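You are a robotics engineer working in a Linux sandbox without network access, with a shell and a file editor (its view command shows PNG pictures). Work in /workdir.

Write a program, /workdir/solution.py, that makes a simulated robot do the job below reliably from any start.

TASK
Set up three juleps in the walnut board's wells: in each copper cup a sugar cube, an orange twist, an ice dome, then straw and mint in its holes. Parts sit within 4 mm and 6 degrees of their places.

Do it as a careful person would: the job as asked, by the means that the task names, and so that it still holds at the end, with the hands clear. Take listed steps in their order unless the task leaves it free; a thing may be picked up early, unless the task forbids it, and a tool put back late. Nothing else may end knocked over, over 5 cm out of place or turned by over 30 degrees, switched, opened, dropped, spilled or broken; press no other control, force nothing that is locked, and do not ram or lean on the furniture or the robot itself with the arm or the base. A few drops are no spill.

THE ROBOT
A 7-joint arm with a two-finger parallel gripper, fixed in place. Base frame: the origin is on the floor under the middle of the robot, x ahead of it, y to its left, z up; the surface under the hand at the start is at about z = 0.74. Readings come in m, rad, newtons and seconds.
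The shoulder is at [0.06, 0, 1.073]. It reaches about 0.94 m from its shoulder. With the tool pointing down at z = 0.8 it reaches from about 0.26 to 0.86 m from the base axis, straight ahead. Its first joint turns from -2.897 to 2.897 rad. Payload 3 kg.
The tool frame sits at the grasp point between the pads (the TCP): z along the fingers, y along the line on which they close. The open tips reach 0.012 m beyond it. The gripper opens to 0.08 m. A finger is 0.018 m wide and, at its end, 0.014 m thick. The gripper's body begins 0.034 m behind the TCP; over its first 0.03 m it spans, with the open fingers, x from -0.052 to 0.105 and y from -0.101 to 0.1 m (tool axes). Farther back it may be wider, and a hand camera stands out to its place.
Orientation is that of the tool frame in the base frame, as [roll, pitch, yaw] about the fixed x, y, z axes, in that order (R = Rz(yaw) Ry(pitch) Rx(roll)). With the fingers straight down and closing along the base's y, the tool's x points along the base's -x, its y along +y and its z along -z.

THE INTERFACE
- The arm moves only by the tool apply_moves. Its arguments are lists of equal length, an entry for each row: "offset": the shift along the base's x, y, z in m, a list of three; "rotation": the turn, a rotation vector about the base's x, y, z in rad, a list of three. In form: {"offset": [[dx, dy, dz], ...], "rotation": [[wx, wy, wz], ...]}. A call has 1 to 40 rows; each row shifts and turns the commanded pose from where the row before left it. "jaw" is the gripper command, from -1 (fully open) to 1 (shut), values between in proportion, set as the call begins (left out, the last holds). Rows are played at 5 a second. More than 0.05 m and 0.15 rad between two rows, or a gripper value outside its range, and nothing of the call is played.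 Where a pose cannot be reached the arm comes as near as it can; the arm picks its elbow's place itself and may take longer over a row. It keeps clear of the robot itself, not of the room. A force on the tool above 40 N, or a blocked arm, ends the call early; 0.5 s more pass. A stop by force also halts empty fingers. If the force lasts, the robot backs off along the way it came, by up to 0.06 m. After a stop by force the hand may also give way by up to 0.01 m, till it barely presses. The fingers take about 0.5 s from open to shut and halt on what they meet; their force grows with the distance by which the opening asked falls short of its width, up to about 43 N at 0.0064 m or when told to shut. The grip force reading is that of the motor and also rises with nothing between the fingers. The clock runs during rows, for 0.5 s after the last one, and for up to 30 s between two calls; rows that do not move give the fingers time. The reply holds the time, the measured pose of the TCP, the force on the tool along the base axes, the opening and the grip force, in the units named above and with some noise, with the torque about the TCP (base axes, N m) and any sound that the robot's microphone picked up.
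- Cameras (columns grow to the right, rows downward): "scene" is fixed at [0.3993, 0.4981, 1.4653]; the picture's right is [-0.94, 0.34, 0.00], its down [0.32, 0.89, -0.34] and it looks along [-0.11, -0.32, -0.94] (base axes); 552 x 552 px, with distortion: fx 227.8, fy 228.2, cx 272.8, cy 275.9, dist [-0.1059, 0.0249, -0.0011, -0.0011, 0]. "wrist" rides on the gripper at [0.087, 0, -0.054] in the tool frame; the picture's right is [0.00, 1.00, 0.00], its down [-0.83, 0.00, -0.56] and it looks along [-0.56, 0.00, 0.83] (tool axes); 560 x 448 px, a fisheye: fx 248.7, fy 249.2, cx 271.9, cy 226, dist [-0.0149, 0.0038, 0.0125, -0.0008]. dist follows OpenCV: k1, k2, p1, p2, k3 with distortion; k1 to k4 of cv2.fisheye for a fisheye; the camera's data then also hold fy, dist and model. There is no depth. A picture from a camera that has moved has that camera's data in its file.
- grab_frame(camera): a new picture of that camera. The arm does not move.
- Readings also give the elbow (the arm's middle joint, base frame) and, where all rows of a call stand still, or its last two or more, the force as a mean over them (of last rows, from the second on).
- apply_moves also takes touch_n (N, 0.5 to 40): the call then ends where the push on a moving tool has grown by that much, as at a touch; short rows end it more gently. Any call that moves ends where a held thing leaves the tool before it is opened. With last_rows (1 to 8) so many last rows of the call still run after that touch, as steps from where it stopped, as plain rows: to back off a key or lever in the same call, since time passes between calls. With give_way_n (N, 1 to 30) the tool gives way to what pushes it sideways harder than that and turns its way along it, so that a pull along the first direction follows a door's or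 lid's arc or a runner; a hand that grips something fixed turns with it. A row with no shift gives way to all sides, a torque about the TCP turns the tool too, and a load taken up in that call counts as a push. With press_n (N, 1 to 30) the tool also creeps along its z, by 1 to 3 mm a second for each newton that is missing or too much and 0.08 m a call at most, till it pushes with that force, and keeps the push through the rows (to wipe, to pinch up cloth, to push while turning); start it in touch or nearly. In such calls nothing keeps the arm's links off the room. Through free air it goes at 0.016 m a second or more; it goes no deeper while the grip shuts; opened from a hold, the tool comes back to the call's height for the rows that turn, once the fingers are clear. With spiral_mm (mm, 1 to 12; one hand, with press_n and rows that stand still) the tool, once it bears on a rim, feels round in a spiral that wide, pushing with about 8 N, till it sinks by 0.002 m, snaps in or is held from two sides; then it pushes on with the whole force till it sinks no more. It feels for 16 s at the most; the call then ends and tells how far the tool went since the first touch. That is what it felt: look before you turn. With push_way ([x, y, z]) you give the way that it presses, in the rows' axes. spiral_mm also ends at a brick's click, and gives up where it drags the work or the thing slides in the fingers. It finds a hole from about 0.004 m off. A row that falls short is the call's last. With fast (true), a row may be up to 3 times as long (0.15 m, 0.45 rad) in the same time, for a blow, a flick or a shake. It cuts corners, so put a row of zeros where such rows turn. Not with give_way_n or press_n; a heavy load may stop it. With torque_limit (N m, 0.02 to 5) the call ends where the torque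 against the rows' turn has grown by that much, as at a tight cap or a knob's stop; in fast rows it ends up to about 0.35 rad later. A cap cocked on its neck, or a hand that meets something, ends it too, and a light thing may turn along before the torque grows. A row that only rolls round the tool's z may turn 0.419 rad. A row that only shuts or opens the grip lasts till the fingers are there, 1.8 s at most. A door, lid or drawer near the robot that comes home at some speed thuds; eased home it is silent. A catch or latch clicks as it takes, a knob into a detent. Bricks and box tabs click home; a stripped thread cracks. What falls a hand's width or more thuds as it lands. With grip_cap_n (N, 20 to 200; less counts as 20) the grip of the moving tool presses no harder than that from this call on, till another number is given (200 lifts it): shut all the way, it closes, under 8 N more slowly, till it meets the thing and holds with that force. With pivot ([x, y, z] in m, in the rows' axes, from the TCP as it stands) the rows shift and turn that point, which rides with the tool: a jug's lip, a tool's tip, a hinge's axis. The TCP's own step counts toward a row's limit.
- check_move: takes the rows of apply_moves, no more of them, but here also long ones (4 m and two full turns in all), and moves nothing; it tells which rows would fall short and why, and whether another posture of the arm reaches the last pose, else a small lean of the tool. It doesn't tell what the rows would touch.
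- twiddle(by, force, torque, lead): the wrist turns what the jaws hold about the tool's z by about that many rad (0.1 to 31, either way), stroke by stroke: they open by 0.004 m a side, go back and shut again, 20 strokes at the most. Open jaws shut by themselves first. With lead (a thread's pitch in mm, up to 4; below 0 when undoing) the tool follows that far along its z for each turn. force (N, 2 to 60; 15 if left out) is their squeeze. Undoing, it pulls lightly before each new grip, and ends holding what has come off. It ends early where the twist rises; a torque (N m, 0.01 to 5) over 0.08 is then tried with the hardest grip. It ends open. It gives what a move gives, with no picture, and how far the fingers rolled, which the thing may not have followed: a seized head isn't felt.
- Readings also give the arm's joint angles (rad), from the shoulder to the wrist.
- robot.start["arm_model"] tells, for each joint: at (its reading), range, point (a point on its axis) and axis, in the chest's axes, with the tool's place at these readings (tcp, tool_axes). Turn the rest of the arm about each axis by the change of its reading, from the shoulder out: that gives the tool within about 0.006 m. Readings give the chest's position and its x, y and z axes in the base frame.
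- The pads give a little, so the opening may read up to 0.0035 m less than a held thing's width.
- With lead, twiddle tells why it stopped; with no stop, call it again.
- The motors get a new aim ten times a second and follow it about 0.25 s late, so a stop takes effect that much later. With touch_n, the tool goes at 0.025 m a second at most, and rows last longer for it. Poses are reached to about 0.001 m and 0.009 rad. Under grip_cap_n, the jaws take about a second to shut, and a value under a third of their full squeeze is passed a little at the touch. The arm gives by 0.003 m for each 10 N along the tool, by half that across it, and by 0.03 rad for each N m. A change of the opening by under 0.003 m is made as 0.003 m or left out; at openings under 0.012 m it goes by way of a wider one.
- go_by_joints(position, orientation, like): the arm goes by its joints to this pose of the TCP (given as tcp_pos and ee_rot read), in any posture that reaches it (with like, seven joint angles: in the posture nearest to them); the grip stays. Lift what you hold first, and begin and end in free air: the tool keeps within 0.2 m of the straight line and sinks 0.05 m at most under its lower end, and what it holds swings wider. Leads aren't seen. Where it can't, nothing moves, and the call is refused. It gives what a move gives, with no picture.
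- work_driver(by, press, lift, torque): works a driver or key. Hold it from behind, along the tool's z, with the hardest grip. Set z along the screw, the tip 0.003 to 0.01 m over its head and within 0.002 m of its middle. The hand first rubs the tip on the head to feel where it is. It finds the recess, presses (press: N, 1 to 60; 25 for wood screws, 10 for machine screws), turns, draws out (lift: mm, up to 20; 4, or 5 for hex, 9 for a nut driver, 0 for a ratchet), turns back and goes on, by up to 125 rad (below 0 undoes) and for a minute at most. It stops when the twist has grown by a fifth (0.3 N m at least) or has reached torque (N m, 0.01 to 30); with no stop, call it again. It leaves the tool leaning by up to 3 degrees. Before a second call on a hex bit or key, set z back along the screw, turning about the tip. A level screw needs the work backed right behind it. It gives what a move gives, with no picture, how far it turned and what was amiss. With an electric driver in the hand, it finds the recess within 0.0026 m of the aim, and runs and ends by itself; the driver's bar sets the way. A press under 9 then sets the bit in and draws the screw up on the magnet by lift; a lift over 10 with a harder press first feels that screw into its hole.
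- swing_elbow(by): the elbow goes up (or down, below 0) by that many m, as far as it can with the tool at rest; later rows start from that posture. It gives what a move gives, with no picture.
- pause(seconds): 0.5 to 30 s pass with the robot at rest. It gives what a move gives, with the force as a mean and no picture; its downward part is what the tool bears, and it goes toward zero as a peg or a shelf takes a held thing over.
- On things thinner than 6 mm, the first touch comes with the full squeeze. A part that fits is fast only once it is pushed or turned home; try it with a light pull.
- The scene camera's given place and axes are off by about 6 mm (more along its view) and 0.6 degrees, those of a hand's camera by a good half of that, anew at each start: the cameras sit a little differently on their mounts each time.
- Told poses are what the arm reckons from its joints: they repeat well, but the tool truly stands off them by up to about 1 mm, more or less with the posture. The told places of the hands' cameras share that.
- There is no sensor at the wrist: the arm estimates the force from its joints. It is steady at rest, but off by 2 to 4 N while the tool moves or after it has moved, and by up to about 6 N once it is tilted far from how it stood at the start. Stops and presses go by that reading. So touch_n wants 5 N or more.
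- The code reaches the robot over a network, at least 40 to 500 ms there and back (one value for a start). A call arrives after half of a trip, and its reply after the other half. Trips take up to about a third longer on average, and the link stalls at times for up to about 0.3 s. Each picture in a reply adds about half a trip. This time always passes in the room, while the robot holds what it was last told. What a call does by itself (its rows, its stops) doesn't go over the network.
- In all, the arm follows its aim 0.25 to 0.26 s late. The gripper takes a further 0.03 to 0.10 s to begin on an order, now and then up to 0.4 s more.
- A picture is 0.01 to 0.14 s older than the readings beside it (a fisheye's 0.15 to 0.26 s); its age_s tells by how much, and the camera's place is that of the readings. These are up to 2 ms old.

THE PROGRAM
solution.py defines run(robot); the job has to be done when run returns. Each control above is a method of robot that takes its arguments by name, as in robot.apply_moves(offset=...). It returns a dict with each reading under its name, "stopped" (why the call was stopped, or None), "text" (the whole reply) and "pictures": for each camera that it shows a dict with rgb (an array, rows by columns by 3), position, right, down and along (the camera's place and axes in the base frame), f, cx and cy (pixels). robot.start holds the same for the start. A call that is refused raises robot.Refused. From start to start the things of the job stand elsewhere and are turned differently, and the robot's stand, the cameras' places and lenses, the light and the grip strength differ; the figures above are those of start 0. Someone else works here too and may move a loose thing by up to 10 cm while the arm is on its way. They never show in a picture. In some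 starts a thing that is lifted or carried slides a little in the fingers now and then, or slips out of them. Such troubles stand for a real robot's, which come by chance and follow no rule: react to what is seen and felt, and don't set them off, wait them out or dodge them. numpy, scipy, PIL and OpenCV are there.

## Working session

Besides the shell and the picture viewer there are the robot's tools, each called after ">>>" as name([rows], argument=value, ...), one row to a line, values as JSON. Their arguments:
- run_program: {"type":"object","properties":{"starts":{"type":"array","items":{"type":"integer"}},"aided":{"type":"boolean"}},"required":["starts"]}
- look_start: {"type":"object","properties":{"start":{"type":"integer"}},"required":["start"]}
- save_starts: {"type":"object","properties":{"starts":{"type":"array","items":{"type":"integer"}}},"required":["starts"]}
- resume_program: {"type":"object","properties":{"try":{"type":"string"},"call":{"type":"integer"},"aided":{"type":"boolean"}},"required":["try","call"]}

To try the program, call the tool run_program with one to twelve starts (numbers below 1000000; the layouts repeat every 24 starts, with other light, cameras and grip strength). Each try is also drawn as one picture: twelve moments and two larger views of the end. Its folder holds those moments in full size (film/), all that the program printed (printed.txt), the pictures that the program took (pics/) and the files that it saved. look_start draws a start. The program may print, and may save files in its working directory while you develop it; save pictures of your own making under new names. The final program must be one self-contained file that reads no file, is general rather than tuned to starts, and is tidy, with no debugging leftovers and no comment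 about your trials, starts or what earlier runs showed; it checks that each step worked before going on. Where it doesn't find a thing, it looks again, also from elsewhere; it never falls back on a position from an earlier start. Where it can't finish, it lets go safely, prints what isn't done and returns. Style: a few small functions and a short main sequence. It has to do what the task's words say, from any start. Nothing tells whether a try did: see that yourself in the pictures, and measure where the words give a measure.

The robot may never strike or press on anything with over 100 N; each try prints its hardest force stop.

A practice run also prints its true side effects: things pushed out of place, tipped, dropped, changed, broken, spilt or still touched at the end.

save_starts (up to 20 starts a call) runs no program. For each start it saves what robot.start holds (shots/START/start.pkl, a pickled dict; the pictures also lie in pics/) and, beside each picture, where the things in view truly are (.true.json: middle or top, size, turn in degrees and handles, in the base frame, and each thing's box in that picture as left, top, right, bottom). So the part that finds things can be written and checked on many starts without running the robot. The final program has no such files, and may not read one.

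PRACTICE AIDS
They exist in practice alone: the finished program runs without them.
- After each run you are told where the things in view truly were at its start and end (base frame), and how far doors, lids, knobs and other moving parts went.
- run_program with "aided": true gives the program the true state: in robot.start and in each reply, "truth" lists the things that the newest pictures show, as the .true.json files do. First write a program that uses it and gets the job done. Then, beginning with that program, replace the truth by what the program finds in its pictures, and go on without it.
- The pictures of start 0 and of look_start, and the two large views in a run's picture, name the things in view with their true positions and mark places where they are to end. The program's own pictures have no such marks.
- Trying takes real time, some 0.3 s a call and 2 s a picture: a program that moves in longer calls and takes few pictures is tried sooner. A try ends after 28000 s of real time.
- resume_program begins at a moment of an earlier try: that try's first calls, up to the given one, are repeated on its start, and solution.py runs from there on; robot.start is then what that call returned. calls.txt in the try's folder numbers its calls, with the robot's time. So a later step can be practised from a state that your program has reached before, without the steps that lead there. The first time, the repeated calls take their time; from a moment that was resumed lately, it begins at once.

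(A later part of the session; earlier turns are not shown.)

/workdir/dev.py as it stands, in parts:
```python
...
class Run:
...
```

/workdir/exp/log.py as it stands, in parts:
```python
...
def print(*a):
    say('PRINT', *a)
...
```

```bash
cd /workdir; for s in 104 137 110; do echo == $s; sed -n '/FIT/,$p' runs/049_start$s/log.txt | grep -v "held \|settle\|plan \|gap\|fit_cup" | cut -c1-190; done
```

```text
== 104
  76  102.2 FIT copper cup 1
  83  140.6    close true-est [-0.3 -0.8 -1.4] yaw 5 tilt 0
 120  183.2    inspect copper cup 1 TRUE vs seat: true-est [-0.2 -0.5 -0.5] yaw 5 tilt 0 | seen foot [ 0.1 -0.  -0.3] mid [ 0.1 -0.  -0.3] yaw -4.0 tilt 0.0 q 0.94
 127  194.2    close true-est [ 0.1 -0.3 -0.4] yaw -0 tilt 0
 130  200.7 CALL swing_elbow time_s: 200.7 tcp_pos: [0.5687, -0.1219, 0.8014] ee_rot: [-3.141, -0.004, 1.545] contact_force: [-0.
 149  224.8    poker [ 430.2 -152.9  749.1] 2.2
 149  224.8    poker [768.8 192.6 749.7] inf
 149  224.8    poker [766.6 -36.3 749.9] inf
 158  238.2    close true-est [ 0.  -1.1 -0.4] yaw 0 tilt 83
 173  265.5    see sugar cube q 1.28 true-est [-0.4 -1.2 -0.5] yaw 1 tilt 0 err [-0.4  1.5] -0.9 lens [ -7.2   1.5 149.5]
 173  265.5 DONE after 0
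 181  280.2    poke True [10.1 -5. ] [1.9 0.1] miss [ 0.7  0.1 -0.2] [-0.6 -0.3 -0.3]
 183  284.6    see sugar cube q 1.13 true-est [-0.6 -2.  -0.5] yaw 0 tilt 0 err [-4.2  3.3] -15.7 lens [ -8.    1.2 150.2]
 190  297.8    poke True [-10.2 -16.8] [ -7.9 -10.5] miss [-0.4  1.1 -0.1] [-0.  -0.6  0.1]
 192  302.1    see sugar cube q 1.14 true-est [ 0.3 -1.  -0.5] yaw -1 tilt 0 err [-2.6  8.1] -13.7 lens [ -6.5  -0.4 150.4]
 204  321.1    poke True [-15.9  10.6] [-12.2   1.7] miss [-0.3 -0.1  0.2] [ 0.1 -0.2  0.1]
 206  325.5    see sugar cube q 1.08 true-est [ 0.1 -2.  -0.5] yaw 1 tilt 0 err [-3.2  2. ] -8.2 lens [ -7.3   1.3 150.8]
 209  334.9 CALL go_by_joints time_s: 334.9 tcp_pos: [0.5304, 0.0062, 1.0897] ee_rot: [3.134, 1.087, -2.292] contact_force: [-1.0,
 214  343.4    poke True [ -7.4 -17.7] [ -6.4 -13.1] miss [-0.7  0.2  0.5] [ 0.6 -0.   0.3]
 216  347.8    see sugar cube q 1.16 true-est [-0.4 -1.5 -0.5] yaw 0 tilt 0 err [-2.7  5.4] -6.8 lens [ -7.3   0.8 151.1]
 222  360.1    poke True [-16.5   7.2] [-13.2   1.4] miss [ 0.5  0.3 -0.2] [-0.4 -0.2 -0.4]
 224  364.5    see sugar cube q 1.22 true-est [ 0.2 -1.  -0.5] yaw -0 tilt 0 err [-1.5  4.6] -7.4 lens [ -7.3   1.1 150.9]
 232  378.9    poke True [-12.3   7.3] [-11.2   0.7] miss [-0.2  0.1 -0.4] [0.  0.4 0.2]
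 234  383.3    see sugar cube q 1.17 true-est [ 0.3 -1.1 -0.5] yaw 1 tilt 0 err [-1.5  4.8] -9.1 lens [ -7.2   0.9 151.1]
 240  395.3    poke True [-14.2   7.3] [-13.6   2.7] miss [-0.  -0.3  0.1] [0.6 0.3 0. ]
 242  399.7    see sugar cube q 1.26 true-est [ 0.4 -1.  -0.5] yaw 0 tilt 0 err [-1.6  4.6] -8.7 lens [ -6.4  -0.1 151.3]
 242  399.7 DONE after 7
 248  412.6    poke True [-9.7  7.7] [-6.6  1.7] miss [-0.2  0.1  0.1] [0.2 0.6 0.7]
 250  416.9    see sugar cube q 1.28 true-est [ 0.  -1.7 -0.5] yaw 2 tilt 0 err [-2.5  4.7] 14.0 lens [ -6.9   0.  150.9]
 258  429.4 STOP nudge/poke stopped in row 1: the force on the tool changed by as much as was asked; the commanded pose now lies on the row's line, as far along as the tool got [1.5, 0.7, 1.
 259  431.1    poke False [-1.5  7.7] [1.1 1.5] miss [ 0.4  0.1 12.5] [ -1.2  -1.2 106.3]
 264  443.7 CALL go_by_joints time_s: 443.7 tcp_pos: [0.5261, 0.059, 1.0898] ee_rot: [-2.59, -0.086, -2.335] contact_force: [-0.6,
 266  446.3    see sugar cube q 0.97 true-est [-0.9  0.  -0.5] yaw 1 tilt 0 err [-4.1  2.6] 16.3 lens [ -4.   -1.4 179.5]
 267  451.6 STOP nudge/poke stopped in row 14: the arm was blocked (arm near the robot's body); the commanded pose is now the measured one [0.8, -0.2, -0.3] [0.4507, 0.0248, 0.977]
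 267  451.6 PRINT the arm met something on its way
 269  458.6 STOP recover/put_back/set_down stopped in row 2: the force on the tool changed by as much as was asked; the commanded pose now lies on the row's line, as far along as the tool go
 279  476.6    close true-est [-0.1 -1.8  0. ] yaw -2 tilt 0
 282  482.7 CALL swing_elbow time_s: 482.7 tcp_pos: [0.613, -0.1669, 0.7984] ee_rot: [3.135, -0.005, 1.572] contact_force: [-0.8,
 301  506.6    poker [ 431.4 -156.2  752.1] 2.1
 301  506.6    poker [768.8 192.6 749.7] inf
 301  506.6    poker [766.6 -36.3 749.9] inf
 308  517.8    close true-est [ 1.3 -1.9 -0.2] yaw 4 tilt 83
 311  524.9 CALL swing_elbow time_s: 524.9 tcp_pos: [0.4128, -0.0986, 0.797] ee_rot: [-3.141, -0.349, -1.253] contact_force: [0.1
 323  539.7 SHORT nudge/measure_load time_s: 539.7 tcp_pos: [0.4161, -0.1118, 0.9405] ee_rot: [-3.131, -0.349, -1.255] contact_force: [-0.6, 0.5, 1.9] moment: [0.11, 0.08, -0.17] grip_width:
 324  540.6 SHORT nudge/measure_load time_s: 540.6 tcp_pos: [0.417, -0.1112, 0.9415] ee_rot: [-3.129, -0.349, -1.255] contact_force: [-0.8, 0.1, 1.7] moment: [0.18, 0.04, -0.12] grip_width: 
 325  541.6 SHORT nudge/measure_load time_s: 541.6 tcp_pos: [0.417, -0.1112, 0.9424] ee_rot: [-3.129, -0.349, -1.255] contact_force: [-0.4, 0.0, 1.2] moment: [0.23, 0.08, -0.07] grip_width: 
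 325  541.6 PRINT the arm couldn't get to a place
 330  550.4    poker [ 432.7 -157.2  749.3] 1.9
 330  550.4    poker [768.8 192.6 749.7] inf
 330  550.4    poker [766.6 -36.3 749.9] inf
 334  557.1 SHORT nudge/fetch/look_closely time_s: 557.1 tcp_pos: [0.4477, -0.1398, 0.8841] ee_rot: [-3.126, -0.159, -1.253] contact_force: [0.6, 0.1, 2.5] moment: [0.2, 0.14, -0.18] grip_wi
 335  558.0 SHORT nudge/fetch/look_closely time_s: 558.0 tcp_pos: [0.4475, -0.1398, 0.8887] ee_rot: [-3.115, -0.168, -1.255] contact_force: [0.6, 0.3, 1.4] moment: [0.11, 0.08, 0.0] grip_wid
 336  559.0 SHORT nudge/fetch/look_closely time_s: 559.0 tcp_pos: [0.4568, -0.137, 0.8894] ee_rot: [-3.101, -0.168, -1.257] contact_force: [-0.7, -0.1, 2.3] moment: [0.14, 0.12, -0.21] grip_
 336  559.0 PRINT the arm couldn't get to a place
 336  559.0    poker [ 432.7 -157.2  749.3] 1.9
 336  559.0    poker [768.8 192.6 749.7] inf
 336  559.0    poker [766.6 -36.3 749.9] inf
 340  564.1 SHORT nudge/fetch/look_closely time_s: 564.1 tcp_pos: [0.4394, -0.1414, 0.884] ee_rot: [-3.135, -0.159, -1.253] contact_force: [-1.4, 0.9, 1.7] moment: [-0.04, -0.03, -0.08] grip
 341  565.0 SHORT nudge/fetch/look_closely time_s: 565.0 tcp_pos: [0.4394, -0.1425, 0.8849] ee_rot: [-3.133, -0.159, -1.253] contact_force: [-1.7, 1.1, 1.5] moment: [-0.04, -0.02, -0.18] gri
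 342  566.0 SHORT nudge/fetch/look_closely time_s: 566.0 tcp_pos: [0.4498, -0.1375, 0.8867] ee_rot: [-3.117, -0.161, -1.255] contact_force: [-0.7, 0.2, 2.4] moment: [0.12, 0.13, 0.0] grip_wi
 342  566.0 PRINT the arm couldn't get to a place
 342  566.0    poker [ 432.7 -157.2  749.3] 1.9
 342  566.0    poker [768.8 192.6 749.7] inf
 342  566.0    poker [766.6 -36.3 749.9] inf
 346  571.2 SHORT nudge/fetch/look_closely time_s: 571.2 tcp_pos: [0.4466, -0.1403, 0.8806] ee_rot: [-3.135, -0.16, -1.252] contact_force: [-0.3, 0.6, 1.2] moment: [-0.05, 0.12, -0.21] grip_
 347  572.1 SHORT nudge/fetch/look_closely time_s: 572.1 tcp_pos: [0.4477, -0.14, 0.8849] ee_rot: [-3.124, -0.161, -1.253] contact_force: [0.1, 0.8, 1.4] moment: [0.05, 0.19, -0.28] grip_wid
 348  573.1 SHORT nudge/fetch/look_closely time_s: 573.1 tcp_pos: [0.4559, -0.1366, 0.8869] ee_rot: [-3.109, -0.169, -1.255] contact_force: [-1.6, 1.6, 1.2] moment: [0.0, 0.2, -0.14] grip_wi
 348  573.1 PRINT the arm couldn't get to a place
 348  573.1    poker [ 432.7 -157.2  749.3] 1.9
 348  573.1    poker [768.8 192.6 749.7] inf
 348  573.1    poker [766.6 -36.3 749.9] inf
 352  578.2 SHORT nudge/fetch/look_closely time_s: 578.2 tcp_pos: [0.4385, -0.143, 0.8826] ee_rot: [-3.138, -0.154, -1.246] contact_force: [-1.1, -0.2, 1.2] moment: [0.08, 0.21, -0.2] grip_w
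 353  579.2 SHORT nudge/fetch/look_closely time_s: 579.2 tcp_pos: [0.4383, -0.143, 0.8844] ee_rot: [-3.128, -0.154, -1.248] contact_force: [-0.4, 0.5, 0.7] moment: [0.03, 0.14, -0.22] grip_w
 354  580.1 SHORT nudge/fetch/look_closely time_s: 580.1 tcp_pos: [0.4458, -0.1406, 0.8853] ee_rot: [-3.119, -0.162, -1.25] contact_force: [-0.8, 0.1, 0.5] moment: [0.13, 0.19, -0.22] grip_w
 354  580.1 PRINT the arm couldn't get to a place
 354  580.1 END real 483
== 137
  76  109.9 FIT copper cup 1
  83  147.5    close true-est [-0.4 -0.3 -0.4] yaw 6 tilt 0
  87  155.8 CALL swing_elbow time_s: 155.8 tcp_pos: [0.7792, 0.131, 0.8636] ee_rot: [-3.14, 0.004, 3.14] contact_force: [-0.3, -0
 117  196.0    inspect copper cup 1 TRUE vs seat: true-est [-1.1 -0.2 -0.5] yaw 6 tilt 0 | seen foot [ 0.1 -0.3 -0.3] mid [ 0.1 -0.3 -0.3] yaw 0.0 tilt 0.0 q 0.87
 124  206.5    close true-est [ 0.   0.2 -0.1] yaw 1 tilt 0
 143  233.7    poker [435.4 129.3 749.2] 1.1
 143  233.7    poker [ 659.9 -162.8  749.2] inf
 143  233.7    poker [788.4 233.  749.1] inf
 152  250.9    close true-est [-0.4 -0.4 -0.4] yaw 0 tilt 83
 166  279.4 SHORT nudge time_s: 279.4 tcp_pos: [0.5759, 0.1292, 0.9738] ee_rot: [3.012, 0.517, -2.922] contact_force: [0.0, -1.4, 1.7] moment: [0.03, 0.18, 0.05] grip_width: 0.0299 fin
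 167  280.5 SHORT nudge time_s: 280.5 tcp_pos: [0.5707, 0.1281, 0.9825] ee_rot: [3.007, 0.526, -2.923] contact_force: [0.0, -0.4, 2.4] moment: [-0.09, 0.05, 0.12] grip_width: 0.0299 fi
 168  282.2 SHORT nudge time_s: 282.2 tcp_pos: [0.571, 0.1284, 0.982] ee_rot: [3.007, 0.526, -2.925] contact_force: [-0.1, 0.5, 2.2] moment: [-0.16, 0.06, 0.19] grip_width: 0.0299 fing
 168  282.2 PRINT the arm couldn't get to a place
 169  286.9 SHORT recover/put_back/set_down time_s: 286.9 tcp_pos: [0.4425, 0.1535, 0.9814] ee_rot: [-2.648, -0.489, -1.454] contact_force: [2.7, 0.5, 2.3] moment: [0.21, 0.24, 0.15] grip_wi
 170  287.9 SHORT recover/put_back/set_down time_s: 287.9 tcp_pos: [0.445, 0.154, 0.9887] ee_rot: [-2.642, -0.475, -1.449] contact_force: [0.7, -0.2, 1.5] moment: [0.11, 0.16, 0.24] grip_wid
 175  297.9    poker [436.7 128.3 749.8] 1.1
 175  297.9    poker [ 659.9 -162.8  749.2] inf
 175  297.9    poker [788.4 233.  749.1] inf
 177  301.6 SHORT nudge/fetch/look_closely time_s: 301.6 tcp_pos: [0.382, 0.1842, 0.8387] ee_rot: [-3.133, -0.836, -0.808] contact_force: [0.4, -0.3, 0.8] moment: [0.14, 0.06, 0.36] grip_wid
 178  302.6 SHORT nudge/fetch/look_closely time_s: 302.6 tcp_pos: [0.3853, 0.185, 0.8472] ee_rot: [-3.123, -0.839, -0.817] contact_force: [0.7, 1.1, 1.0] moment: [0.06, 0.13, 0.24] grip_widt
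 181  306.9 SHORT nudge/fetch/look_closely time_s: 306.9 tcp_pos: [0.4214, 0.1295, 0.8851] ee_rot: [-3.119, -0.15, -0.806] contact_force: [-0.3, -0.4, 0.6] moment: [0.15, -0.12, 0.13] grip_w
 182  307.9 SHORT nudge/fetch/look_closely time_s: 307.9 tcp_pos: [0.421, 0.13, 0.886] ee_rot: [-3.119, -0.15, -0.806] contact_force: [0.3, -0.3, -0.5] moment: [0.15, -0.08, 0.16] grip_width
 183  308.9 SHORT nudge/fetch/look_closely time_s: 308.9 tcp_pos: [0.4295, 0.1384, 0.8875] ee_rot: [-3.103, -0.162, -0.808] contact_force: [-1.4, -0.1, 1.6] moment: [0.02, -0.28, 0.13] grip_
 183  308.9 PRINT the arm couldn't get to a place
 183  308.9    poker [436.7 128.3 749.8] 1.1
 183  308.9    poker [ 659.9 -162.8  749.2] inf
 183  308.9    poker [788.4 233.  749.1] inf
 187  314.7 SHORT nudge/fetch/look_closely time_s: 314.7 tcp_pos: [0.4198, 0.1299, 0.8858] ee_rot: [-3.117, -0.152, -0.812] contact_force: [0.6, 0.4, 1.8] moment: [0.05, 0.1, 0.1] grip_width
 188  315.8 SHORT nudge/fetch/look_closely time_s: 315.8 tcp_pos: [0.4212, 0.1293, 0.8867] ee_rot: [-3.115, -0.152, -0.812] contact_force: [0.7, -0.4, 2.7] moment: [0.17, 0.15, 0.08] grip_wi
 189  316.8 SHORT nudge/fetch/look_closely time_s: 316.8 tcp_pos: [0.4285, 0.1373, 0.8883] ee_rot: [-3.098, -0.155, -0.806] contact_force: [-1.0, -0.8, 2.1] moment: [0.13, -0.08, 0.11] grip_
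 189  316.8 PRINT the arm couldn't get to a place
 189  316.8    poker [436.7 128.3 749.8] 1.1
 189  316.8    poker [ 659.9 -162.8  749.2] inf
 189  316.8    poker [788.4 233.  749.1] inf
 193  322.6 SHORT nudge/fetch/look_closely time_s: 322.6 tcp_pos: [0.4146, 0.124, 0.8837] ee_rot: [-3.131, -0.157, -0.812] contact_force: [0.2, 0.3, 0.6] moment: [0.06, 0.06, 0.08] grip_widt
 194  323.7 SHORT nudge/fetch/look_closely time_s: 323.7 tcp_pos: [0.4145, 0.124, 0.8838] ee_rot: [-3.129, -0.157, -0.812] contact_force: [0.1, 0.2, 0.7] moment: [0.05, 0.05, 0.08] grip_widt
 195  324.8 SHORT nudge/fetch/look_closely time_s: 324.8 tcp_pos: [0.422, 0.131, 0.8848] ee_rot: [-3.122, -0.159, -0.812] contact_force: [0.3, -1.3, 1.3] moment: [0.14, 0.05, 0.1] grip_width
 195  324.8 PRINT the arm couldn't get to a place
 195  324.8    poker [436.7 128.3 749.8] 1.1
 195  324.8    poker [ 659.9 -162.8  749.2] inf
 195  324.8    poker [788.4 233.  749.1] inf
 199  330.5 SHORT nudge/fetch/look_closely time_s: 330.5 tcp_pos: [0.4201, 0.1296, 0.8856] ee_rot: [-3.121, -0.154, -0.806] contact_force: [-0.3, -1.4, 1.4] moment: [0.18, -0.08, 0.02] grip_
 200  331.6 SHORT nudge/fetch/look_closely time_s: 331.6 tcp_pos: [0.4207, 0.1301, 0.8867] ee_rot: [-3.112, -0.155, -0.808] contact_force: [-0.6, -1.3, 2.2] moment: [0.24, -0.05, 0.1] grip_w
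 201  332.6 SHORT nudge/fetch/look_closely time_s: 332.6 tcp_pos: [0.4286, 0.138, 0.8883] ee_rot: [-3.098, -0.159, -0.812] contact_force: [0.0, -0.6, 0.3] moment: [0.0, -0.04, 0.04] grip_wid
 201  332.6 PRINT the arm couldn't get to a place
 203  337.8 SHORT fetch/look_closely time_s: 337.8 tcp_pos: [0.4826, 0.0232, 0.8695] ee_rot: [-3.074, 0.079, -2.356] contact_force: [-0.3, 0.4, 0.9] moment: [-0.06, -0.11, 0.14] grip_width: 
 204  338.9 SHORT fetch/look_closely time_s: 338.9 tcp_pos: [0.4824, 0.0234, 0.8734] ee_rot: [-3.072, 0.088, -2.354] contact_force: [0.4, -0.6, -0.2] moment: [0.09, 0.06, 0.08] grip_width: 0
 205  339.9 SHORT fetch/look_closely time_s: 339.9 tcp_pos: [0.4846, 0.0173, 0.8714] ee_rot: [-3.078, 0.096, -2.422] contact_force: [0.4, -0.1, 0.8] moment: [-0.11, 0.01, -0.02] grip_width: 
 205  339.9 PRINT the arm couldn't get to a place
 207  342.7 SHORT fetch/look_closely time_s: 342.7 tcp_pos: [0.4865, 0.0125, 0.8699] ee_rot: [-3.084, 0.103, -2.491] contact_force: [1.1, -0.7, 1.8] moment: [0.13, 0.07, -0.05] grip_width: 0
 208  343.7 SHORT fetch/look_closely time_s: 343.7 tcp_pos: [0.486, 0.0129, 0.8731] ee_rot: [-3.082, 0.112, -2.489] contact_force: [0.3, 0.3, -0.3] moment: [0.0, -0.03, 0.01] grip_width: 0.0
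 209  344.8 SHORT fetch/look_closely time_s: 344.8 tcp_pos: [0.4879, 0.0079, 0.8712] ee_rot: [-3.091, 0.12, -2.55] contact_force: [0.7, 0.7, 1.1] moment: [-0.17, 0.13, 0.08] grip_width: 0.04
 209  344.8 PRINT the arm couldn't get to a place
 211  347.5 SHORT fetch/look_closely time_s: 347.5 tcp_pos: [0.489, 0.0025, 0.8694] ee_rot: [-3.1, 0.129, -2.616] contact_force: [0.4, 0.3, 1.8] moment: [-0.05, 0.05, 0.0] grip_width: 0.0499
 212  348.6 SHORT fetch/look_closely time_s: 348.6 tcp_pos: [0.4893, 0.0026, 0.8725] ee_rot: [-3.1, 0.129, -2.614] contact_force: [0.1, 0.1, 0.8] moment: [-0.03, -0.09, -0.06] grip_width: 0.
 213  349.6 SHORT fetch/look_closely time_s: 349.6 tcp_pos: [0.4912, -0.0018, 0.8708] ee_rot: [-3.1, 0.145, -2.677] contact_force: [0.0, -0.9, 0.8] moment: [0.0, -0.11, 0.11] grip_width: 0.0
 213  349.6 PRINT the arm couldn't get to a place
 215  352.4 SHORT fetch/look_closely time_s: 352.4 tcp_pos: [0.4913, -0.0065, 0.8684] ee_rot: [-3.11, 0.15, -2.739] contact_force: [0.3, 0.0, 0.8] moment: [0.13, 0.0, 0.16] grip_width: 0.049
 216  353.4 SHORT fetch/look_closely time_s: 353.4 tcp_pos: [0.4927, -0.0076, 0.8721] ee_rot: [-3.112, 0.161, -2.738] contact_force: [-0.6, -1.1, 1.3] moment: [0.11, -0.03, 0.13] grip_width:
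 217  354.5 SHORT fetch/look_closely time_s: 354.5 tcp_pos: [0.4931, -0.012, 0.8701] ee_rot: [-3.122, 0.167, -2.799] contact_force: [0.1, 1.1, 0.6] moment: [-0.03, -0.12, 0.08] grip_width: 0
 217  354.5 PRINT the arm couldn't get to a place
 219  357.4 SHORT fetch/look_closely time_s: 357.4 tcp_pos: [0.4944, -0.0167, 0.8667] ee_rot: [-3.14, 0.176, -2.861] contact_force: [-0.5, -0.7, 1.4] moment: [0.17, -0.1, 0.03] grip_width: 0
 220  358.4 SHORT fetch/look_closely time_s: 358.4 tcp_pos: [0.495, -0.0166, 0.8746] ee_rot: [-3.135, 0.187, -2.859] contact_force: [0.9, -0.1, -1.1] moment: [0.19, 0.01, 0.02] grip_width: 0
 221  359.4 SHORT fetch/look_closely time_s: 359.4 tcp_pos: [0.4957, -0.0221, 0.8712] ee_rot: [3.138, 0.192, -2.913] contact_force: [-0.9, 1.0, 1.4] moment: [0.1, -0.02, 0.08] grip_width: 0.
 221  359.4 PRINT the arm couldn't get to a place
 223  362.2 SHORT fetch/look_closely time_s: 362.2 tcp_pos: [0.497, -0.026, 0.8687] ee_rot: [3.126, 0.204, -2.976] contact_force: [0.0, -0.1, 1.2] moment: [0.13, 0.09, 0.07] grip_width: 0.04
 224  363.2 SHORT fetch/look_closely time_s: 363.2 tcp_pos: [0.4966, -0.0263, 0.8724] ee_rot: [3.126, 0.204, -2.976] contact_force: [1.3, -0.4, 0.6] moment: [0.14, 0.08, 0.04] grip_width: 0.
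 225  364.2 SHORT fetch/look_closely time_s: 364.2 tcp_pos: [0.4975, -0.0304, 0.8693] ee_rot: [3.107, 0.211, -3.035] contact_force: [-0.1, 0.3, 1.8] moment: [0.01, -0.06, -0.03] grip_width: 
 225  364.2 PRINT the arm couldn't get to a place
 225  364.2 END real 293
== 110
  76  102.0 FIT copper cup 1
  83  143.6    close true-est [-1.  -0.8 -0.9] yaw -7 tilt 0
  86  148.2 CALL swing_elbow time_s: 148.2 tcp_pos: [0.2111, 0.6877, 0.8648] ee_rot: [3.14, -0.002, 3.14] contact_force: [0.6, -0
  89  150.4    NOT THERE
 103  167.2    about [array([353.9, 827.4, 787.2]), array([291.1, 739. , 787.6]), array([137.2, 666. , 787.4])]
 103  167.2 PRINT a copper cup isn't where it was
 110  178.7    close true-est [-1.2 -0.6 -0.2] yaw -2 tilt 0
 113  183.1 CALL swing_elbow time_s: 183.1 tcp_pos: [0.2902, 0.7392, 0.8634] ee_rot: [3.14, -0.003, -3.14] contact_force: [2.6, 0
 146  222.3    inspect copper cup 1 TRUE vs seat: true-est [-1.8  0.4 -0.5] yaw -2 tilt 0 | seen foot [-0.7 -0.5 -0.2] mid [-0.7 -0.5 -0.2] yaw -1.0 tilt 0.0 q 0.92
 153  232.1    close true-est [-1.4  0.7 -0.4] yaw 0 tilt 0
 156  238.1 CALL swing_elbow time_s: 238.1 tcp_pos: [0.5517, 0.4272, 0.8013] ee_rot: [3.138, -0.002, 2.541] contact_force: [1.0, 
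 175  260.3    poker [467.5 240.9 749. ] 1.7
 175  260.3    poker [339.4 321.8 749.5] 1.2
 175  260.3    poker [521.8 711.7 750. ] inf
 182  270.2    close true-est [-0.7 -0.  -0.4] yaw -0 tilt 83
 197  295.7    see sugar cube q 1.21 true-est [-0.1 -0.1 -0.5] yaw 0 tilt 90 err [-6.5  4.7] -28.2 lens [ -2.7   7.1 148.7]
 204  308.8    poke True [-12.6  11.3] [-12.9   1.6] miss [-0.1  0.9 -0.2] [ 0.6 -0.2 -0.4]
 206  312.5    see sugar cube q 1.19 true-est [ 0.4 -0.8 -0.5] yaw -0 tilt 90 err [-0.4  1.9] -14.0 lens [ -2.4   6.7 148.5]
 209  319.6 STOP nudge/poke stopped in row 1: the force on the tool changed by as much as was asked; the commanded pose now lies on the row's line, as far along as the tool got [0.2, -0.6, 1
 210  321.1    poke False [2.8 5. ] [-1.8  4. ] miss [ 0.1  0.1 18.1] [ 5.5  1.1 12.8]
 214  327.5    see sugar cube q 1.20 true-est [-0.4 -0.2 -0.5] yaw 0 tilt 90 err [0.6 3.4] -14.2 lens [ -2.3   5.8 147.8]
 221  340.1    poke True [5.7 3.4] [-0.8  2.1] miss [ 0.3 -0.   0.1] [-0.4 -0.2  0.7]
 223  343.9    see sugar cube q 1.28 true-est [-0.9  0.  -0.5] yaw 1 tilt 90 err [-0.3 -2. ] -7.6 lens [ -1.9   6.4 147.8]
 229  355.1    poke True [  3.7 -13.8] [  2.5 -10.3] miss [ 0.2 -0.1 -0.2] [-0.5  0.8  0.4]
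 231  358.8    see sugar cube q 1.32 true-est [-0.2 -0.4 -0.5] yaw -0 tilt 90 err [-3.3 -1.5] -3.6 lens [ -2.7   6.1 148. ]
 237  370.2    poke True [-20.7  -1. ] [-16.6  -3.2] miss [-0.4  0.2 -0.4] [-0.2 -0.2 -0.1]
 239  374.0    see sugar cube q 1.26 true-est [-0.6 -0.4 -0.5] yaw 1 tilt 90 err [ 1.3 -1.2] -1.7 lens [ -2.1   6.3 148.3]
 239  374.0 DONE after 5
 244  384.9    poke True [  0. -19.] [ -2.7 -12.8] miss [-0.4 -0.6  0.7] [-0.8 -0.5 -0.2]
 246  388.7    see sugar cube q 1.29 true-est [-0.3  0.1 -0.5] yaw 0 tilt 90 err [ 5.3 -4.9] 1.0 lens [ -1.7   5.4 148.3]
 253  401.3    poke True [  0.1 -18.3] [ -2.9 -12.3] miss [-0.   0.3 -0.4] [-0.3  0.2 -0.3]
 255  405.1    see sugar cube q 1.28 true-est [-0.1 -0.4 -0.5] yaw -1 tilt 90 err [ 4.8 -4.6] 1.7 lens [ -2.4   5.9 148.3]
 266  421.4    poke True [ -1.4 -19.3] [ -4.5 -13.3] miss [-0.1  0.4  0.4] [ 0.2 -0.3  0.1]
 268  425.1    see sugar cube q 1.25 true-est [-0.1 -0.2 -0.5] yaw -0 tilt 90 err [ 4.9 -4.8] 1.5 lens [ -2.1   5.6 148.3]
 274  436.8    poke True [ -1.5 -19.5] [ -4.6 -13.5] miss [0.1 0.1 0.3] [ 0.3 -0.3 -0.1]
 276  440.6    see sugar cube q 1.23 true-est [-0.1 -0.4 -0.5] yaw -0 tilt 90 err [ 4.8 -4.6] 1.6 lens [ -1.8   5.7 148.8]
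 285  455.2    poke True [ -1.5 -19.3] [ -4.5 -13.4] miss [-0.6 -0.2  0.1] [ 0.5 -0.7  0.4]
 287  458.9    see sugar cube q 1.28 true-est [-0.3 -0.5 -0.5] yaw 0 tilt 90 err [ 4.9 -4.4] 0.9 lens [ -1.2   5.6 147.9]
 297  474.4    poke True [  0.2 -17.6] [ -2.9 -11.6] miss [ 0.3  0.1 -0.1] [-0.2 -0.3 -0.4]
 299  478.1    see sugar cube q 1.29 true-est [ 0.2 -0.3 -0.5] yaw -0 tilt 90 err [ 4.7 -4.9] 1.3 lens [ -2.3   5.5 147.7]
 306  490.6    poke True [ -1.8 -19.4] [ -4.9 -13.5] miss [0.7 0.3 0.5] [-0.6 -1.   0.3]
 308  494.4    see sugar cube q 1.26 true-est [-0.1 -0.4 -0.5] yaw -0 tilt 90 err [ 4.8 -4.7] 1.3 lens [ -2.4   5.2 148.5]
 308  494.4 DONE after 7
 310  502.9 STOP nudge/put_back/set_down stopped in row 2: the force on the tool changed by as much as was asked; the commanded pose now lies on the row's line, as far along as the tool got 
 320  518.3    close true-est [ 0.5 -0.6  0. ] yaw -1 tilt 0
 339  543.6    poker [467.5 240.9 749. ] 1.7
 339  543.6    poker [338.8 321.1 752.1] 1.1
 339  543.6    poker [521.8 711.7 750. ] inf
 346  553.7    close true-est [-0.3 -0.1  0.1] yaw -0 tilt 83
 361  579.4    see sugar cube q 1.32 true-est [ 0.1 -0.2 -0.5] yaw -1 tilt 90 err [ 0.2 -1.2] 1.5 lens [ -3.6   7.2 147.5]
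 361  579.4    see orange twist q 1.15 true-est [-0.6  0.1  0. ] yaw 2 tilt 0 err [ 0.4 -0.2] -1.1 lens [ -3.6   7.2 147.5]
 361  579.4 DONE after 0
 368  592.4    poke True [15.1 -3.5] [14.   3.1] miss [-0.6 -0.1 -0.8] [ 0.5 -0.3 -0.1]
 370  596.2    see sugar cube q 1.25 true-est [-0.7 -0.1 -0.5] yaw 0 tilt 90 err [ 0.1 -1.3] 2.6 lens [ -3.9   7.7 148.1]
 370  596.2    see orange twist q 0.99 true-est [-0.6  0.5  0. ] yaw 0 tilt 0 err [-2.1 -3.6] -3.1 lens [ -3.9   7.7 148.1]
 374  604.9 STOP nudge/poke stopped in row 1: the force on the tool changed by as much as was asked; the commanded pose now lies on the row's line, as far along as the tool got [0.6, -0.1, 1
 375  606.4    poke False [10.  -1.1] [8.6 2.3] miss [ 0.6  1.7 17.6] [ 1.2 -3.5  9.7]
 379  612.8    see sugar cube q 1.20 true-est [-0.6 -0.6 -0.5] yaw 1 tilt 90 err [ 0.4 -3.2] 3.4 lens [ -3.8   6.1 148.5]
 379  612.8    see orange twist q 0.95 true-est [-0.2 -0.4  1. ] yaw 2 tilt 23 err [-2.9 -3.1] -6.2 lens [ -3.8   6.1 148.5]
 385  625.5    poke True [-14.4  11.1] [-8.2  8.6] miss [-0.  -0.2 -0.8] [ 0.1 -0.3 -0.5]
 387  629.2    see sugar cube q 1.20 true-est [-0.6 -0.7 -0.5] yaw -0 tilt 90 err [ 0.3 -3.1] 4.0 lens [ -3.3   5.9 148.4]
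 387  629.2    see orange twist q 1.05 true-est [-0.1  0.6  0. ] yaw -0 tilt 0 err [ 4.1 -1.3] -3.0 lens [ -3.3   5.9 148.4]
 390  637.6 STOP nudge/poke stopped in row 1: the force on the tool changed by as much as was asked; the commanded pose now lies on the row's line, as far along as the tool got [1.4, 1.2, -0
 391  639.3    poke False [17.  -1.9] [13.9  1.6] miss [-0.1  0.  17.9] [ 3.3 -2.8  9.9]
 395  645.7    see sugar cube q 1.21 true-est [-0.9 -0.8 -0.5] yaw -0 tilt 90 err [ 0.4 -2.9] 4.4 lens [ -2.5   6.8 148.8]
 395  645.7    see orange twist q 0.92 true-est [ 0.6 -1.1  0. ] yaw 1 tilt 60 err [ 2.6 -0.1] -21.3 lens [ -2.5   6.8 148.8]
 407  665.4    poke True [17.6 -1.2] [17.2  5.5] miss [-0.3 -0.3 -0.2] [ 0.6 -0.1  0.2]
 409  669.3    see sugar cube q 1.15 true-est [-0.6 -0.9 -0.5] yaw -0 tilt 90 err [ 0.2 -3. ] 4.0 lens [ -3.    5.4 148.9]
 409  669.3    see orange twist q 0.90 true-est [ 1.1 -1.3  0. ] yaw 2 tilt 60 err [-3.1 -3.3] -8.1 lens [ -3.    5.4 148.9]
 415  682.1    poke True [-14.6  11.5] [-8.5  8.7] miss [-0.4 -0.  -0.4] [-0.1  0.  -0.1]
 417  686.0    see sugar cube q 1.15 true-est [-0.1 -0.1 -0.5] yaw 1 tilt 90 err [-0.3 -3.2] 3.4 lens [ -3.    5.8 148.8]
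 417  686.0    see orange twist q 0.92 true-est [ 1.7 -1.2  0. ] yaw 1 tilt 60 err [-1.8 -2.7] -11.4 lens [ -3.    5.8 148.8]
 424  699.7    poke True [-13.   12.1] [-7.1  9. ] miss [-0.3  0.4  0.2] [ 0.5 -0.4  0.3]
 426  703.6    see sugar cube q 1.15 true-est [-0.5 -0.1 -0.5] yaw -1 tilt 90 err [-0.1 -2.9] 4.6 lens [ -2.7   5.7 148.5]
 426  703.6    see orange twist q 0.91 true-est [ 1.2 -1.2  0. ] yaw 1 tilt 60 err [-0.6 -2. ] -12.6 lens [ -2.7   5.7 148.5]
 426  703.6 DONE after 7
 432  717.8    poke True [-11.6  11.8] [-5.  10.8] miss [-0.4  0.3 -0.6] [-0.4 -0.8 -0.3]
 434  721.6    see sugar cube q 1.21 true-est [-0.5 -0.1 -0.5] yaw 1 tilt 90 err [-0.1 -2.9] 3.4 lens [ -2.5   5.6 148.3]
 434  721.6    see orange twist q 0.89 true-est [ 0.1 -1.5  0. ] yaw 2 tilt 60 err [-2.7 -1. ] -5.2 lens [ -2.5   5.6 148.3]
 441  735.3    poke True [-7.2 16.3] [-4.4 12.5] miss [-0.5 -0.2 -0.1] [0.4 0.3 0.4]
 443  739.1    see sugar cube q 1.21 true-est [-0.3 -0.2 -0.5] yaw 0 tilt 90 err [-0.3 -2.9] 3.6 lens [ -2.5   6.  148.5]
 443  739.1    see orange twist q 0.95 true-est [ 0.4 -1.   0. ] yaw 2 tilt 60 err [-0.5 -0.9] -3.3 lens [ -2.5   6.  148.5]
 455  757.0    poke True [ -2.8 -20.3] [ -5.1 -16.2] miss [-0.1 -0.3  0.1] [ 0.2 -0.3  0.1]
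 457  760.9    see sugar cube q 1.27 true-est [-0.8 -1.  -0.5] yaw 0 tilt 90 err [-4.  -2.7] 0.6 lens [ -3.5   5.5 148.6]
 457  760.9    see orange twist q 0.95 true-est [ 1.7 -1.3  0. ] yaw -0 tilt 60 err [-0.1 -1.6] -0.7 lens [ -3.5   5.5 148.6]
 465  775.0    poke True [-20.9  -0.7] [-14.7  -3.3] miss [ 6.4 -2.   0.4] [  4.2   1.3 106.6]
 467  779.0    see sugar cube q 1.26 true-est [-0.2 -0.2 -0.5] yaw -0 tilt 90 err [ 0.3 -2.3] -1.7 lens [ -1.7   7.3 146.8]
 467  779.0    see orange twist q 0.95 true-est [ 0.7 -1.2  0. ] yaw -1 tilt 60 err [-0.2 -1.6] -0.4 lens [ -1.7   7.3 146.8]
 482  799.1    poke True [-18.8  -4.5] [-15.5  -6.1] miss [-0.5 -0.1 -0.5] [ 1.2  0.2 -0.2]
 484  803.0    see sugar cube q 1.27 true-est [-0.9 -0.9 -0.5] yaw -0 tilt 90 err [ 2.5 -2.1] -2.0 lens [ -1.7   7.6 146.3]
 484  803.0    see orange twist q 0.95 true-est [ 0.  -1.5  0. ] yaw 2 tilt 60 err [ 0.1 -0.9] -3.3 lens [ -1.7   7.6 146.3]
 493  818.0    poke True [  0.2 -20.5] [ -1.7 -16.2] miss [0.7 0.  0.5] [-0.7  0.   0.7]
 495  821.9    see sugar cube q 1.26 true-est [-0.6 -0.3 -0.5] yaw 1 tilt 90 err [-0.8 -2. ] -0.6 lens [ -3.6   6.5 148.4]
 495  821.9    see orange twist q 0.95 true-est [ 0.6 -1.1  0. ] yaw -1 tilt 60 err [ 0.  -1.6] -0.2 lens [ -3.6   6.5 148.4]
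 500  834.2 END real 721
```

```bash
cd /workdir && for s in 104 137 110 100; do echo == $s; grep "fit_held\|held nudge/meas\|held nudge/fetch" runs/049_start$s/log.txt | cut -c1-170; grep "held nudge " runs/049_start$s/log.txt | awk 'NR%5==1' | cut -c1-150; done; python3 - <<'EOF'
from dev import *
for s,a,b in ((104,256,270),(104,305,326),(137,156,172)):
    r=Run('049_start%d'%s)
    for i in range(a,b):
        c=r.L['calls'][i]
        if c['joint angles']: print(s,i+1,c['name'][:5],c['tag'][-22:],np.array(c['joint angles']))
print(np.array(r.L['start']['arm_model']['range']).T)
EOF
```

```text
== 104
 169  252.5    held nudge/fetch off [ 1.1  0.1 -0.1] tilt 83/84 yaw 1 w 29.6 f 17.1 level 
 171  260.7    held nudge/measure_load off [ 2.1 -0.2  0.2] tilt 0/0 yaw -0 w 29.6 f 16.6 level [-5.5  1.4]
 171  260.7    fit_held q 1.00 moved [-0.8 -0.3  1.6] true-est [-0.8 -1.6 -2. ] yaw -0 tilt 0
 261  433.4    held nudge/measure_load off [ 4.9 -0.4 -6.8] tilt 10/1 yaw 4 w 29.1 f 15.3 level [  9.7 -15.4]
 261  433.4    fit_held q 1.00 moved [  6.5  -0.1 -14.9] true-est [-0.5 -1.  -1.7] yaw 4 tilt 10
 322  537.6    held nudge/fetch off [ 2.4 -1.  -0.2] tilt 83/83 yaw 2 w 29.4 f 17.0 level 
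 173  265.5    held nudge off [ 1.9 -0.1 -0.4] tilt 62/62 yaw 7 w 29.6 f 16.4 level 
 224  364.5    held nudge off [ 2.3 -1.1 -1.2] tilt 65/62 yaw 3 w 29.4 f 16.4 level 
== 137
 163  267.5    held nudge/fetch off [-0.   0.2  0.4] tilt 83/83 yaw 1 w 29.9 f 17.2 level 
 165  275.4    held nudge/measure_load off [1.7 0.4 0.6] tilt 0/0 yaw 0 w 29.9 f 17.7 level [2.9 6.9]
 165  275.4    fit_held q 1.00 moved [-1.  -0.3  0.7] true-est [-1.2  0.1 -1.5] yaw 0 tilt 0
== 110
 193  285.1    held nudge/fetch off [ 0.3 -0.5  0.9] tilt 83/83 yaw -0 w 30.1 f 13.5 level 
 195  291.6    held nudge/measure_load off [ 1.3  0.1 -0.2] tilt 0/0 yaw 1 w 30.1 f 13.9 level [0.4 5.1]
 195  291.6    fit_held q 0.97 moved [-1.9 -0.5  1.3] true-est [-1.7 -0.9 -0.6] yaw 1 tilt 0
 212  323.4    held nudge/measure_load off [ 1.5 -0.7  1. ] tilt 2/1 yaw -0 w 29.3 f 11.3 level [  6.1 -24.8]
 212  323.4    fit_held q 1.00 moved [ 2.2 -0.9 -1.5] true-est [ 0.8  0.2 -1.7] yaw -0 tilt 2
 357  568.9    held nudge/fetch off [ 1.3  0.2 -0. ] tilt 83/83 yaw 2 w 30.0 f 13.5 level 
 359  575.3    held nudge/measure_load off [ 0.9 -0.  -0.9] tilt 0/0 yaw 1 w 30.0 f 14.2 level [0.6 4.6]
 359  575.3    fit_held q 1.00 moved [-2.2 -0.2  1.5] true-est [-1.9 -1.1  0.2] yaw 1 tilt 0
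 377  608.7    held nudge/measure_load off [ 3.2  0.  -2.1] tilt 2/1 yaw 1 w 29.9 f 13.6 level [ 12.4 -21. ]
 377  608.7    fit_held q 1.00 moved [ 3.3 -1.5 -2.4] true-est [-1.8 -0.5 -0.1] yaw 1 tilt 2
 393  641.6    held nudge/measure_load off [ 3.2 -0.7 -3.4] tilt 6/1 yaw 0 w 29.9 f 14.1 level [-19.3   1.4]
 393  641.6    fit_held q 1.00 moved [ 5.  -2.  -3.9] true-est [-1.3 -0.5  0.8] yaw 0 tilt 6
 197  295.7    held nudge off [0.8 0.  0.4] tilt 42/41 yaw -1 w 30.1 f 14.2 level 
 239  374.0    held nudge off [-0.2 -1.   2.5] tilt 40/41 yaw 2 w 29.2 f 11.4 level 
 287  458.9    held nudge off [-1.8 -1.   5. ] tilt 38/42 yaw 3 w 29.2 f 11.4 level 
 379  612.8    held nudge off [ 1.7  0.5 -0.8] tilt 43/42 yaw -1 w 29.9 f 13.5 level 
 426  703.6    held nudge off [ 1.9 -0.1 -1.6] tilt 45/43 yaw -5 w 30.0 f 13.4 level 
 484  803.0    held nudge off [-1.   0.6  0.9] tilt 42/43 yaw 6 w 30.0 f 14.3 level 
== 100
 177  283.4    held nudge/fetch off [-0.3 -0.5  0.9] tilt 83/83 yaw 5 w 28.8 f 16.3 level 
 179  288.9    held nudge/measure_load off [ 1.4 -0.5  0.9] tilt 0/0 yaw 5 w 28.8 f 16.3 level [ 0.1 -3.4]
 179  288.9    fit_held q 1.00 moved [-0.4  0.3  0.8] true-est [-0.3  0.5 -1.6] yaw 5 tilt 0
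 449  779.3    held nudge/fetch off [ 0.4 -0.9 -0.1] tilt 83/83 yaw 4 w 28.8 f 14.6 level 
 454  793.6    held nudge/measure_load off [ 0.9 -0.7 -0. ] tilt 0/1 yaw 5 w 28.8 f 14.6 level [ 5.  -7.6]
 454  793.6    fit_held q 1.00 moved [-0.6  0.3  1.2] true-est [-0.1  1.5 -0.8] yaw 5 tilt 0
 467  815.1    held nudge/measure_load off [ 0.5 -0.8  2.2] tilt 3/1 yaw 5 w 28.8 f 14.5 level [-9.5  4.6]
 467  815.1    fit_held q 1.00 moved [-2.3  0.6  4.3] true-est [-0.4  0.8 -1.5] yaw 5 tilt 3
 535  943.6    held nudge/measure_load off [ 1.2 -0.8  0.5] tilt 3/3 yaw 6 w 28.8 f 14.8 level [-38.3  30.2]
 535  943.6    fit_held q 1.00 moved [-0.7  0.1  1.2] true-est [-0.4  1.3 -1.4] yaw 6 tilt 3
 591 1049.4    held nudge/measure_load off [ 1.2 -0.1  0.1] tilt 3/4 yaw 5 w 28.8 f 15.2 level [-49.4  39.3]
 591 1049.4    fit_held q 1.00 moved [-0.   0.5 -0. ] true-est [ 0.1  0.5 -1.2] yaw 5 tilt 3
 601 1067.9    held nudge/measure_load off [ 1.3 -0.5 -0.1] tilt 3/4 yaw 5 w 28.8 f 14.5 level [-58.5  28.9]
 601 1067.9    fit_held q 1.00 moved [-0.2  0.2  0.4] true-est [ 0.1  1.  -1.2] yaw 5 tilt 3
 635 1126.7    held nudge/measure_load off [ 1.4 -0.   1.2] tilt 4/4 yaw 5 w 28.8 f 14.9 level [-64.8  33.2]
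 635 1126.7    fit_held q 1.00 moved [-0.5  0.3  0.8] true-est [-0.2  0.2 -1.8] yaw 5 tilt 4
 659 1176.3    held nudge/measure_load off [ 0.7 -1.2  0.6] tilt 5/4 yaw 5 w 28.8 f 14.7 level [-68.1  38.4]
 659 1176.3    fit_held q 1.00 moved [-1.  -0.4  1.6] true-est [-0.3  1.  -1. ] yaw 5 tilt 5
 680 1213.5    held nudge/measure_load off [ 1.1 -0.1  0.3] tilt 5/6 yaw 5 w 28.8 f 14.5 level [-88.4  53.2]
 680 1213.5    fit_held q 1.00 moved [ 0.5 -0.1 -0.8] true-est [-0.2 -0.  -1.1] yaw 5 tilt 5
 181  293.6    held nudge off [-0.4 -0.6 -0.1] tilt 63/62 yaw -3 w 28.8 f 15.6 level 
 233  388.7    held nudge off [-0.6 -0.9  0.9] tilt 63/63 yaw -3 w 28.8 f 15.8 level 
 276  473.5    held nudge off [ 0.5 -1.3  0.3] tilt 63/63 yaw -3 w 28.8 f 15.9 level 
 325  564.3    held nudge off [ 0.3 -0.3  0.4] tilt 63/63 yaw -3 w 28.8 f 15.9 level 
 372  651.9    held nudge off [ 0.3 -0.4  0.2] tilt 63/62 yaw -3 w 28.8 f 16.0 level 
 477  836.5    held nudge off [-0.7 -0.8  0.3] tilt 61/61 yaw 0 w 28.8 f 14.6 level 
 526  928.9    held nudge off [-0.6 -1.   0.4] tilt 61/61 yaw 0 w 28.8 f 15.6 level 
 577 1021.3    held nudge off [ 0.5 -1.1 -0. ] tilt 60/60 yaw 2 w 28.8 f 14.6 level 
 625 1111.3    held nudge off [-0.4 -0.3  0.6] tilt 60/60 yaw 1 w 28.8 f 14.8 level 
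 672 1200.0    held nudge off [-0.3 -0.1 -0.4] tilt 59/59 yaw 3 w 28.8 f 14.8 level 
104 257 apply nudge/poke/settle [-0.03 -0.09 -0.24  2.9   1.82  0.95 -2.77]
104 258 apply nudge/poke [-0.03 -0.07 -0.24  2.9   1.83  0.96 -2.79]
104 259 apply nudge/poke [-0.06 -0.46 -0.22  2.96  1.56  0.85 -2.41]
104 260 apply nudge/measure_load [-0.05 -0.36 -0.24  2.95  1.64  0.88 -2.52]
104 262 apply nudge [-1.34 -0.59  1.74  2.71  0.23  0.2  -0.58]
104 263 apply nudge [-0.86 -0.73  1.05  2.51  0.2   0.75 -0.8 ]
104 264 go_by nudge [ 0.3  -0.34 -0.03  2.47 -0.68  0.9  -0.15]
104 265 apply nudge [ 0.19  0.04 -0.01  2.6  -1.19  0.53  0.42]
104 267 apply nudge/poke [ 0.96 -0.77 -1.44  3.04 -0.62 -0.14 -0.78]
104 268 apply over/put_back/set_down [ 1.98 -0.28 -2.43  2.7  -1.41  0.33 -1.01]
104 269 apply over/put_back/set_down [ 1.97 -0.46 -2.45  2.63 -1.66  0.43 -0.82]
104 270 apply over/put_back/set_down [ 1.97 -0.46 -2.44  2.63 -1.64  0.43 -0.84]
104 307 apply dge/fetch/look_closely [ 2.25  0.34 -2.25  2.93  0.31  0.4  -2.2 ]
104 309 apply nudge/fetch [ 2.25  0.34 -2.25  2.93  0.31  0.4  -2.2 ]
104 310 apply nudge/fetch [ 0.92  0.41 -0.99  2.89 -0.11 -0.1  -1.8 ]
104 311 swing nudge/fetch [ 0.51  0.28 -0.84  2.73 -1.36  0.08 -0.82]
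104 312 apply nudge/fetch [ 0.51  0.28 -0.84  2.73 -1.36  0.08 -0.83]
104 313 apply nudge/fetch/frame [ 0.51  0.28 -0.84  2.73 -1.36  0.08 -0.83]
104 315 apply nudge/fetch/take [ 0.46  0.53 -0.8   2.55 -1.79 -0.08 -0.32]
104 316 apply nudge/fetch/take/grip [ 0.46  0.53 -0.81  2.55 -1.79 -0.08 -0.32]
104 317 apply nudge/fetch/take/grip [ 0.46  0.53 -0.81  2.55 -1.79 -0.08 -0.32]
104 318 apply /fetch/take/grip/frame [ 0.46  0.53 -0.81  2.55 -1.79 -0.08 -0.32]
104 320 apply nudge/fetch/take [ 0.91  0.74 -1.26  2.53 -1.88 -0.43 -0.13]
104 321 apply nudge/fetch/frame [ 0.91  0.74 -1.26  2.53 -1.88 -0.43 -0.13]
104 323 apply nudge/measure_load [ 1.22  0.44 -1.52  2.36 -2.85 -0.57  0.78]
104 324 apply nudge/measure_load [ 1.22  0.44 -1.52  2.35 -2.85 -0.58  0.78]
104 325 apply nudge/measure_load [ 1.23  0.44 -1.52  2.35 -2.85 -0.58  0.78]
104 326 apply over/put_back/set_down [ 0.69  0.58 -0.98  2.42 -2.42 -0.26  0.4 ]
137 157 apply nudge/fetch/take/grip [ 0.83  0.42 -0.13  2.57 -1.48  0.78 -0.21]
137 158 apply nudge/fetch/take/grip [ 0.83  0.42 -0.13  2.57 -1.48  0.78 -0.21]
137 159 apply /fetch/take/grip/frame [ 0.83  0.42 -0.13  2.57 -1.48  0.78 -0.21]
137 161 apply nudge/fetch/take [ 0.82  0.24 -0.12  2.65 -1.39  0.81 -0.34]
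137 162 apply nudge/fetch/frame [ 0.82  0.24 -0.12  2.65 -1.39  0.81 -0.34]
137 164 apply nudge/measure_load [ 0.65  0.03 -0.56  2.65 -0.68 -0.19  0.54]
137 166 apply nudge [ 0.95  0.34 -1.    2.12 -2.07 -0.57  2.07]
137 167 apply nudge [ 1.    0.32 -1.06  2.14 -2.07 -0.57  2.07]
137 168 apply nudge [ 1.    0.32 -1.05  2.14 -2.07 -0.57  2.07]
137 169 apply over/put_back/set_down [ 2.03  0.76 -1.59  2.27 -2.86 -0.57  1.67]
137 170 apply over/put_back/set_down [ 2.04  0.74 -1.62  2.27 -2.87 -0.57  1.66]
137 171 apply over/put_back/set_down [ 1.93  1.27 -1.16  2.22 -2.55 -0.53  1.33]
137 172 apply over/put_back/set_down [ 1.9   1.34 -1.09  2.17 -2.49 -0.5   1.34]
[[-2.86 -1.73 -2.86  0.1  -2.86 -0.58 -3.65]
 [ 2.86  1.73  2.86  3.04  2.86  3.12  2.08]]
```

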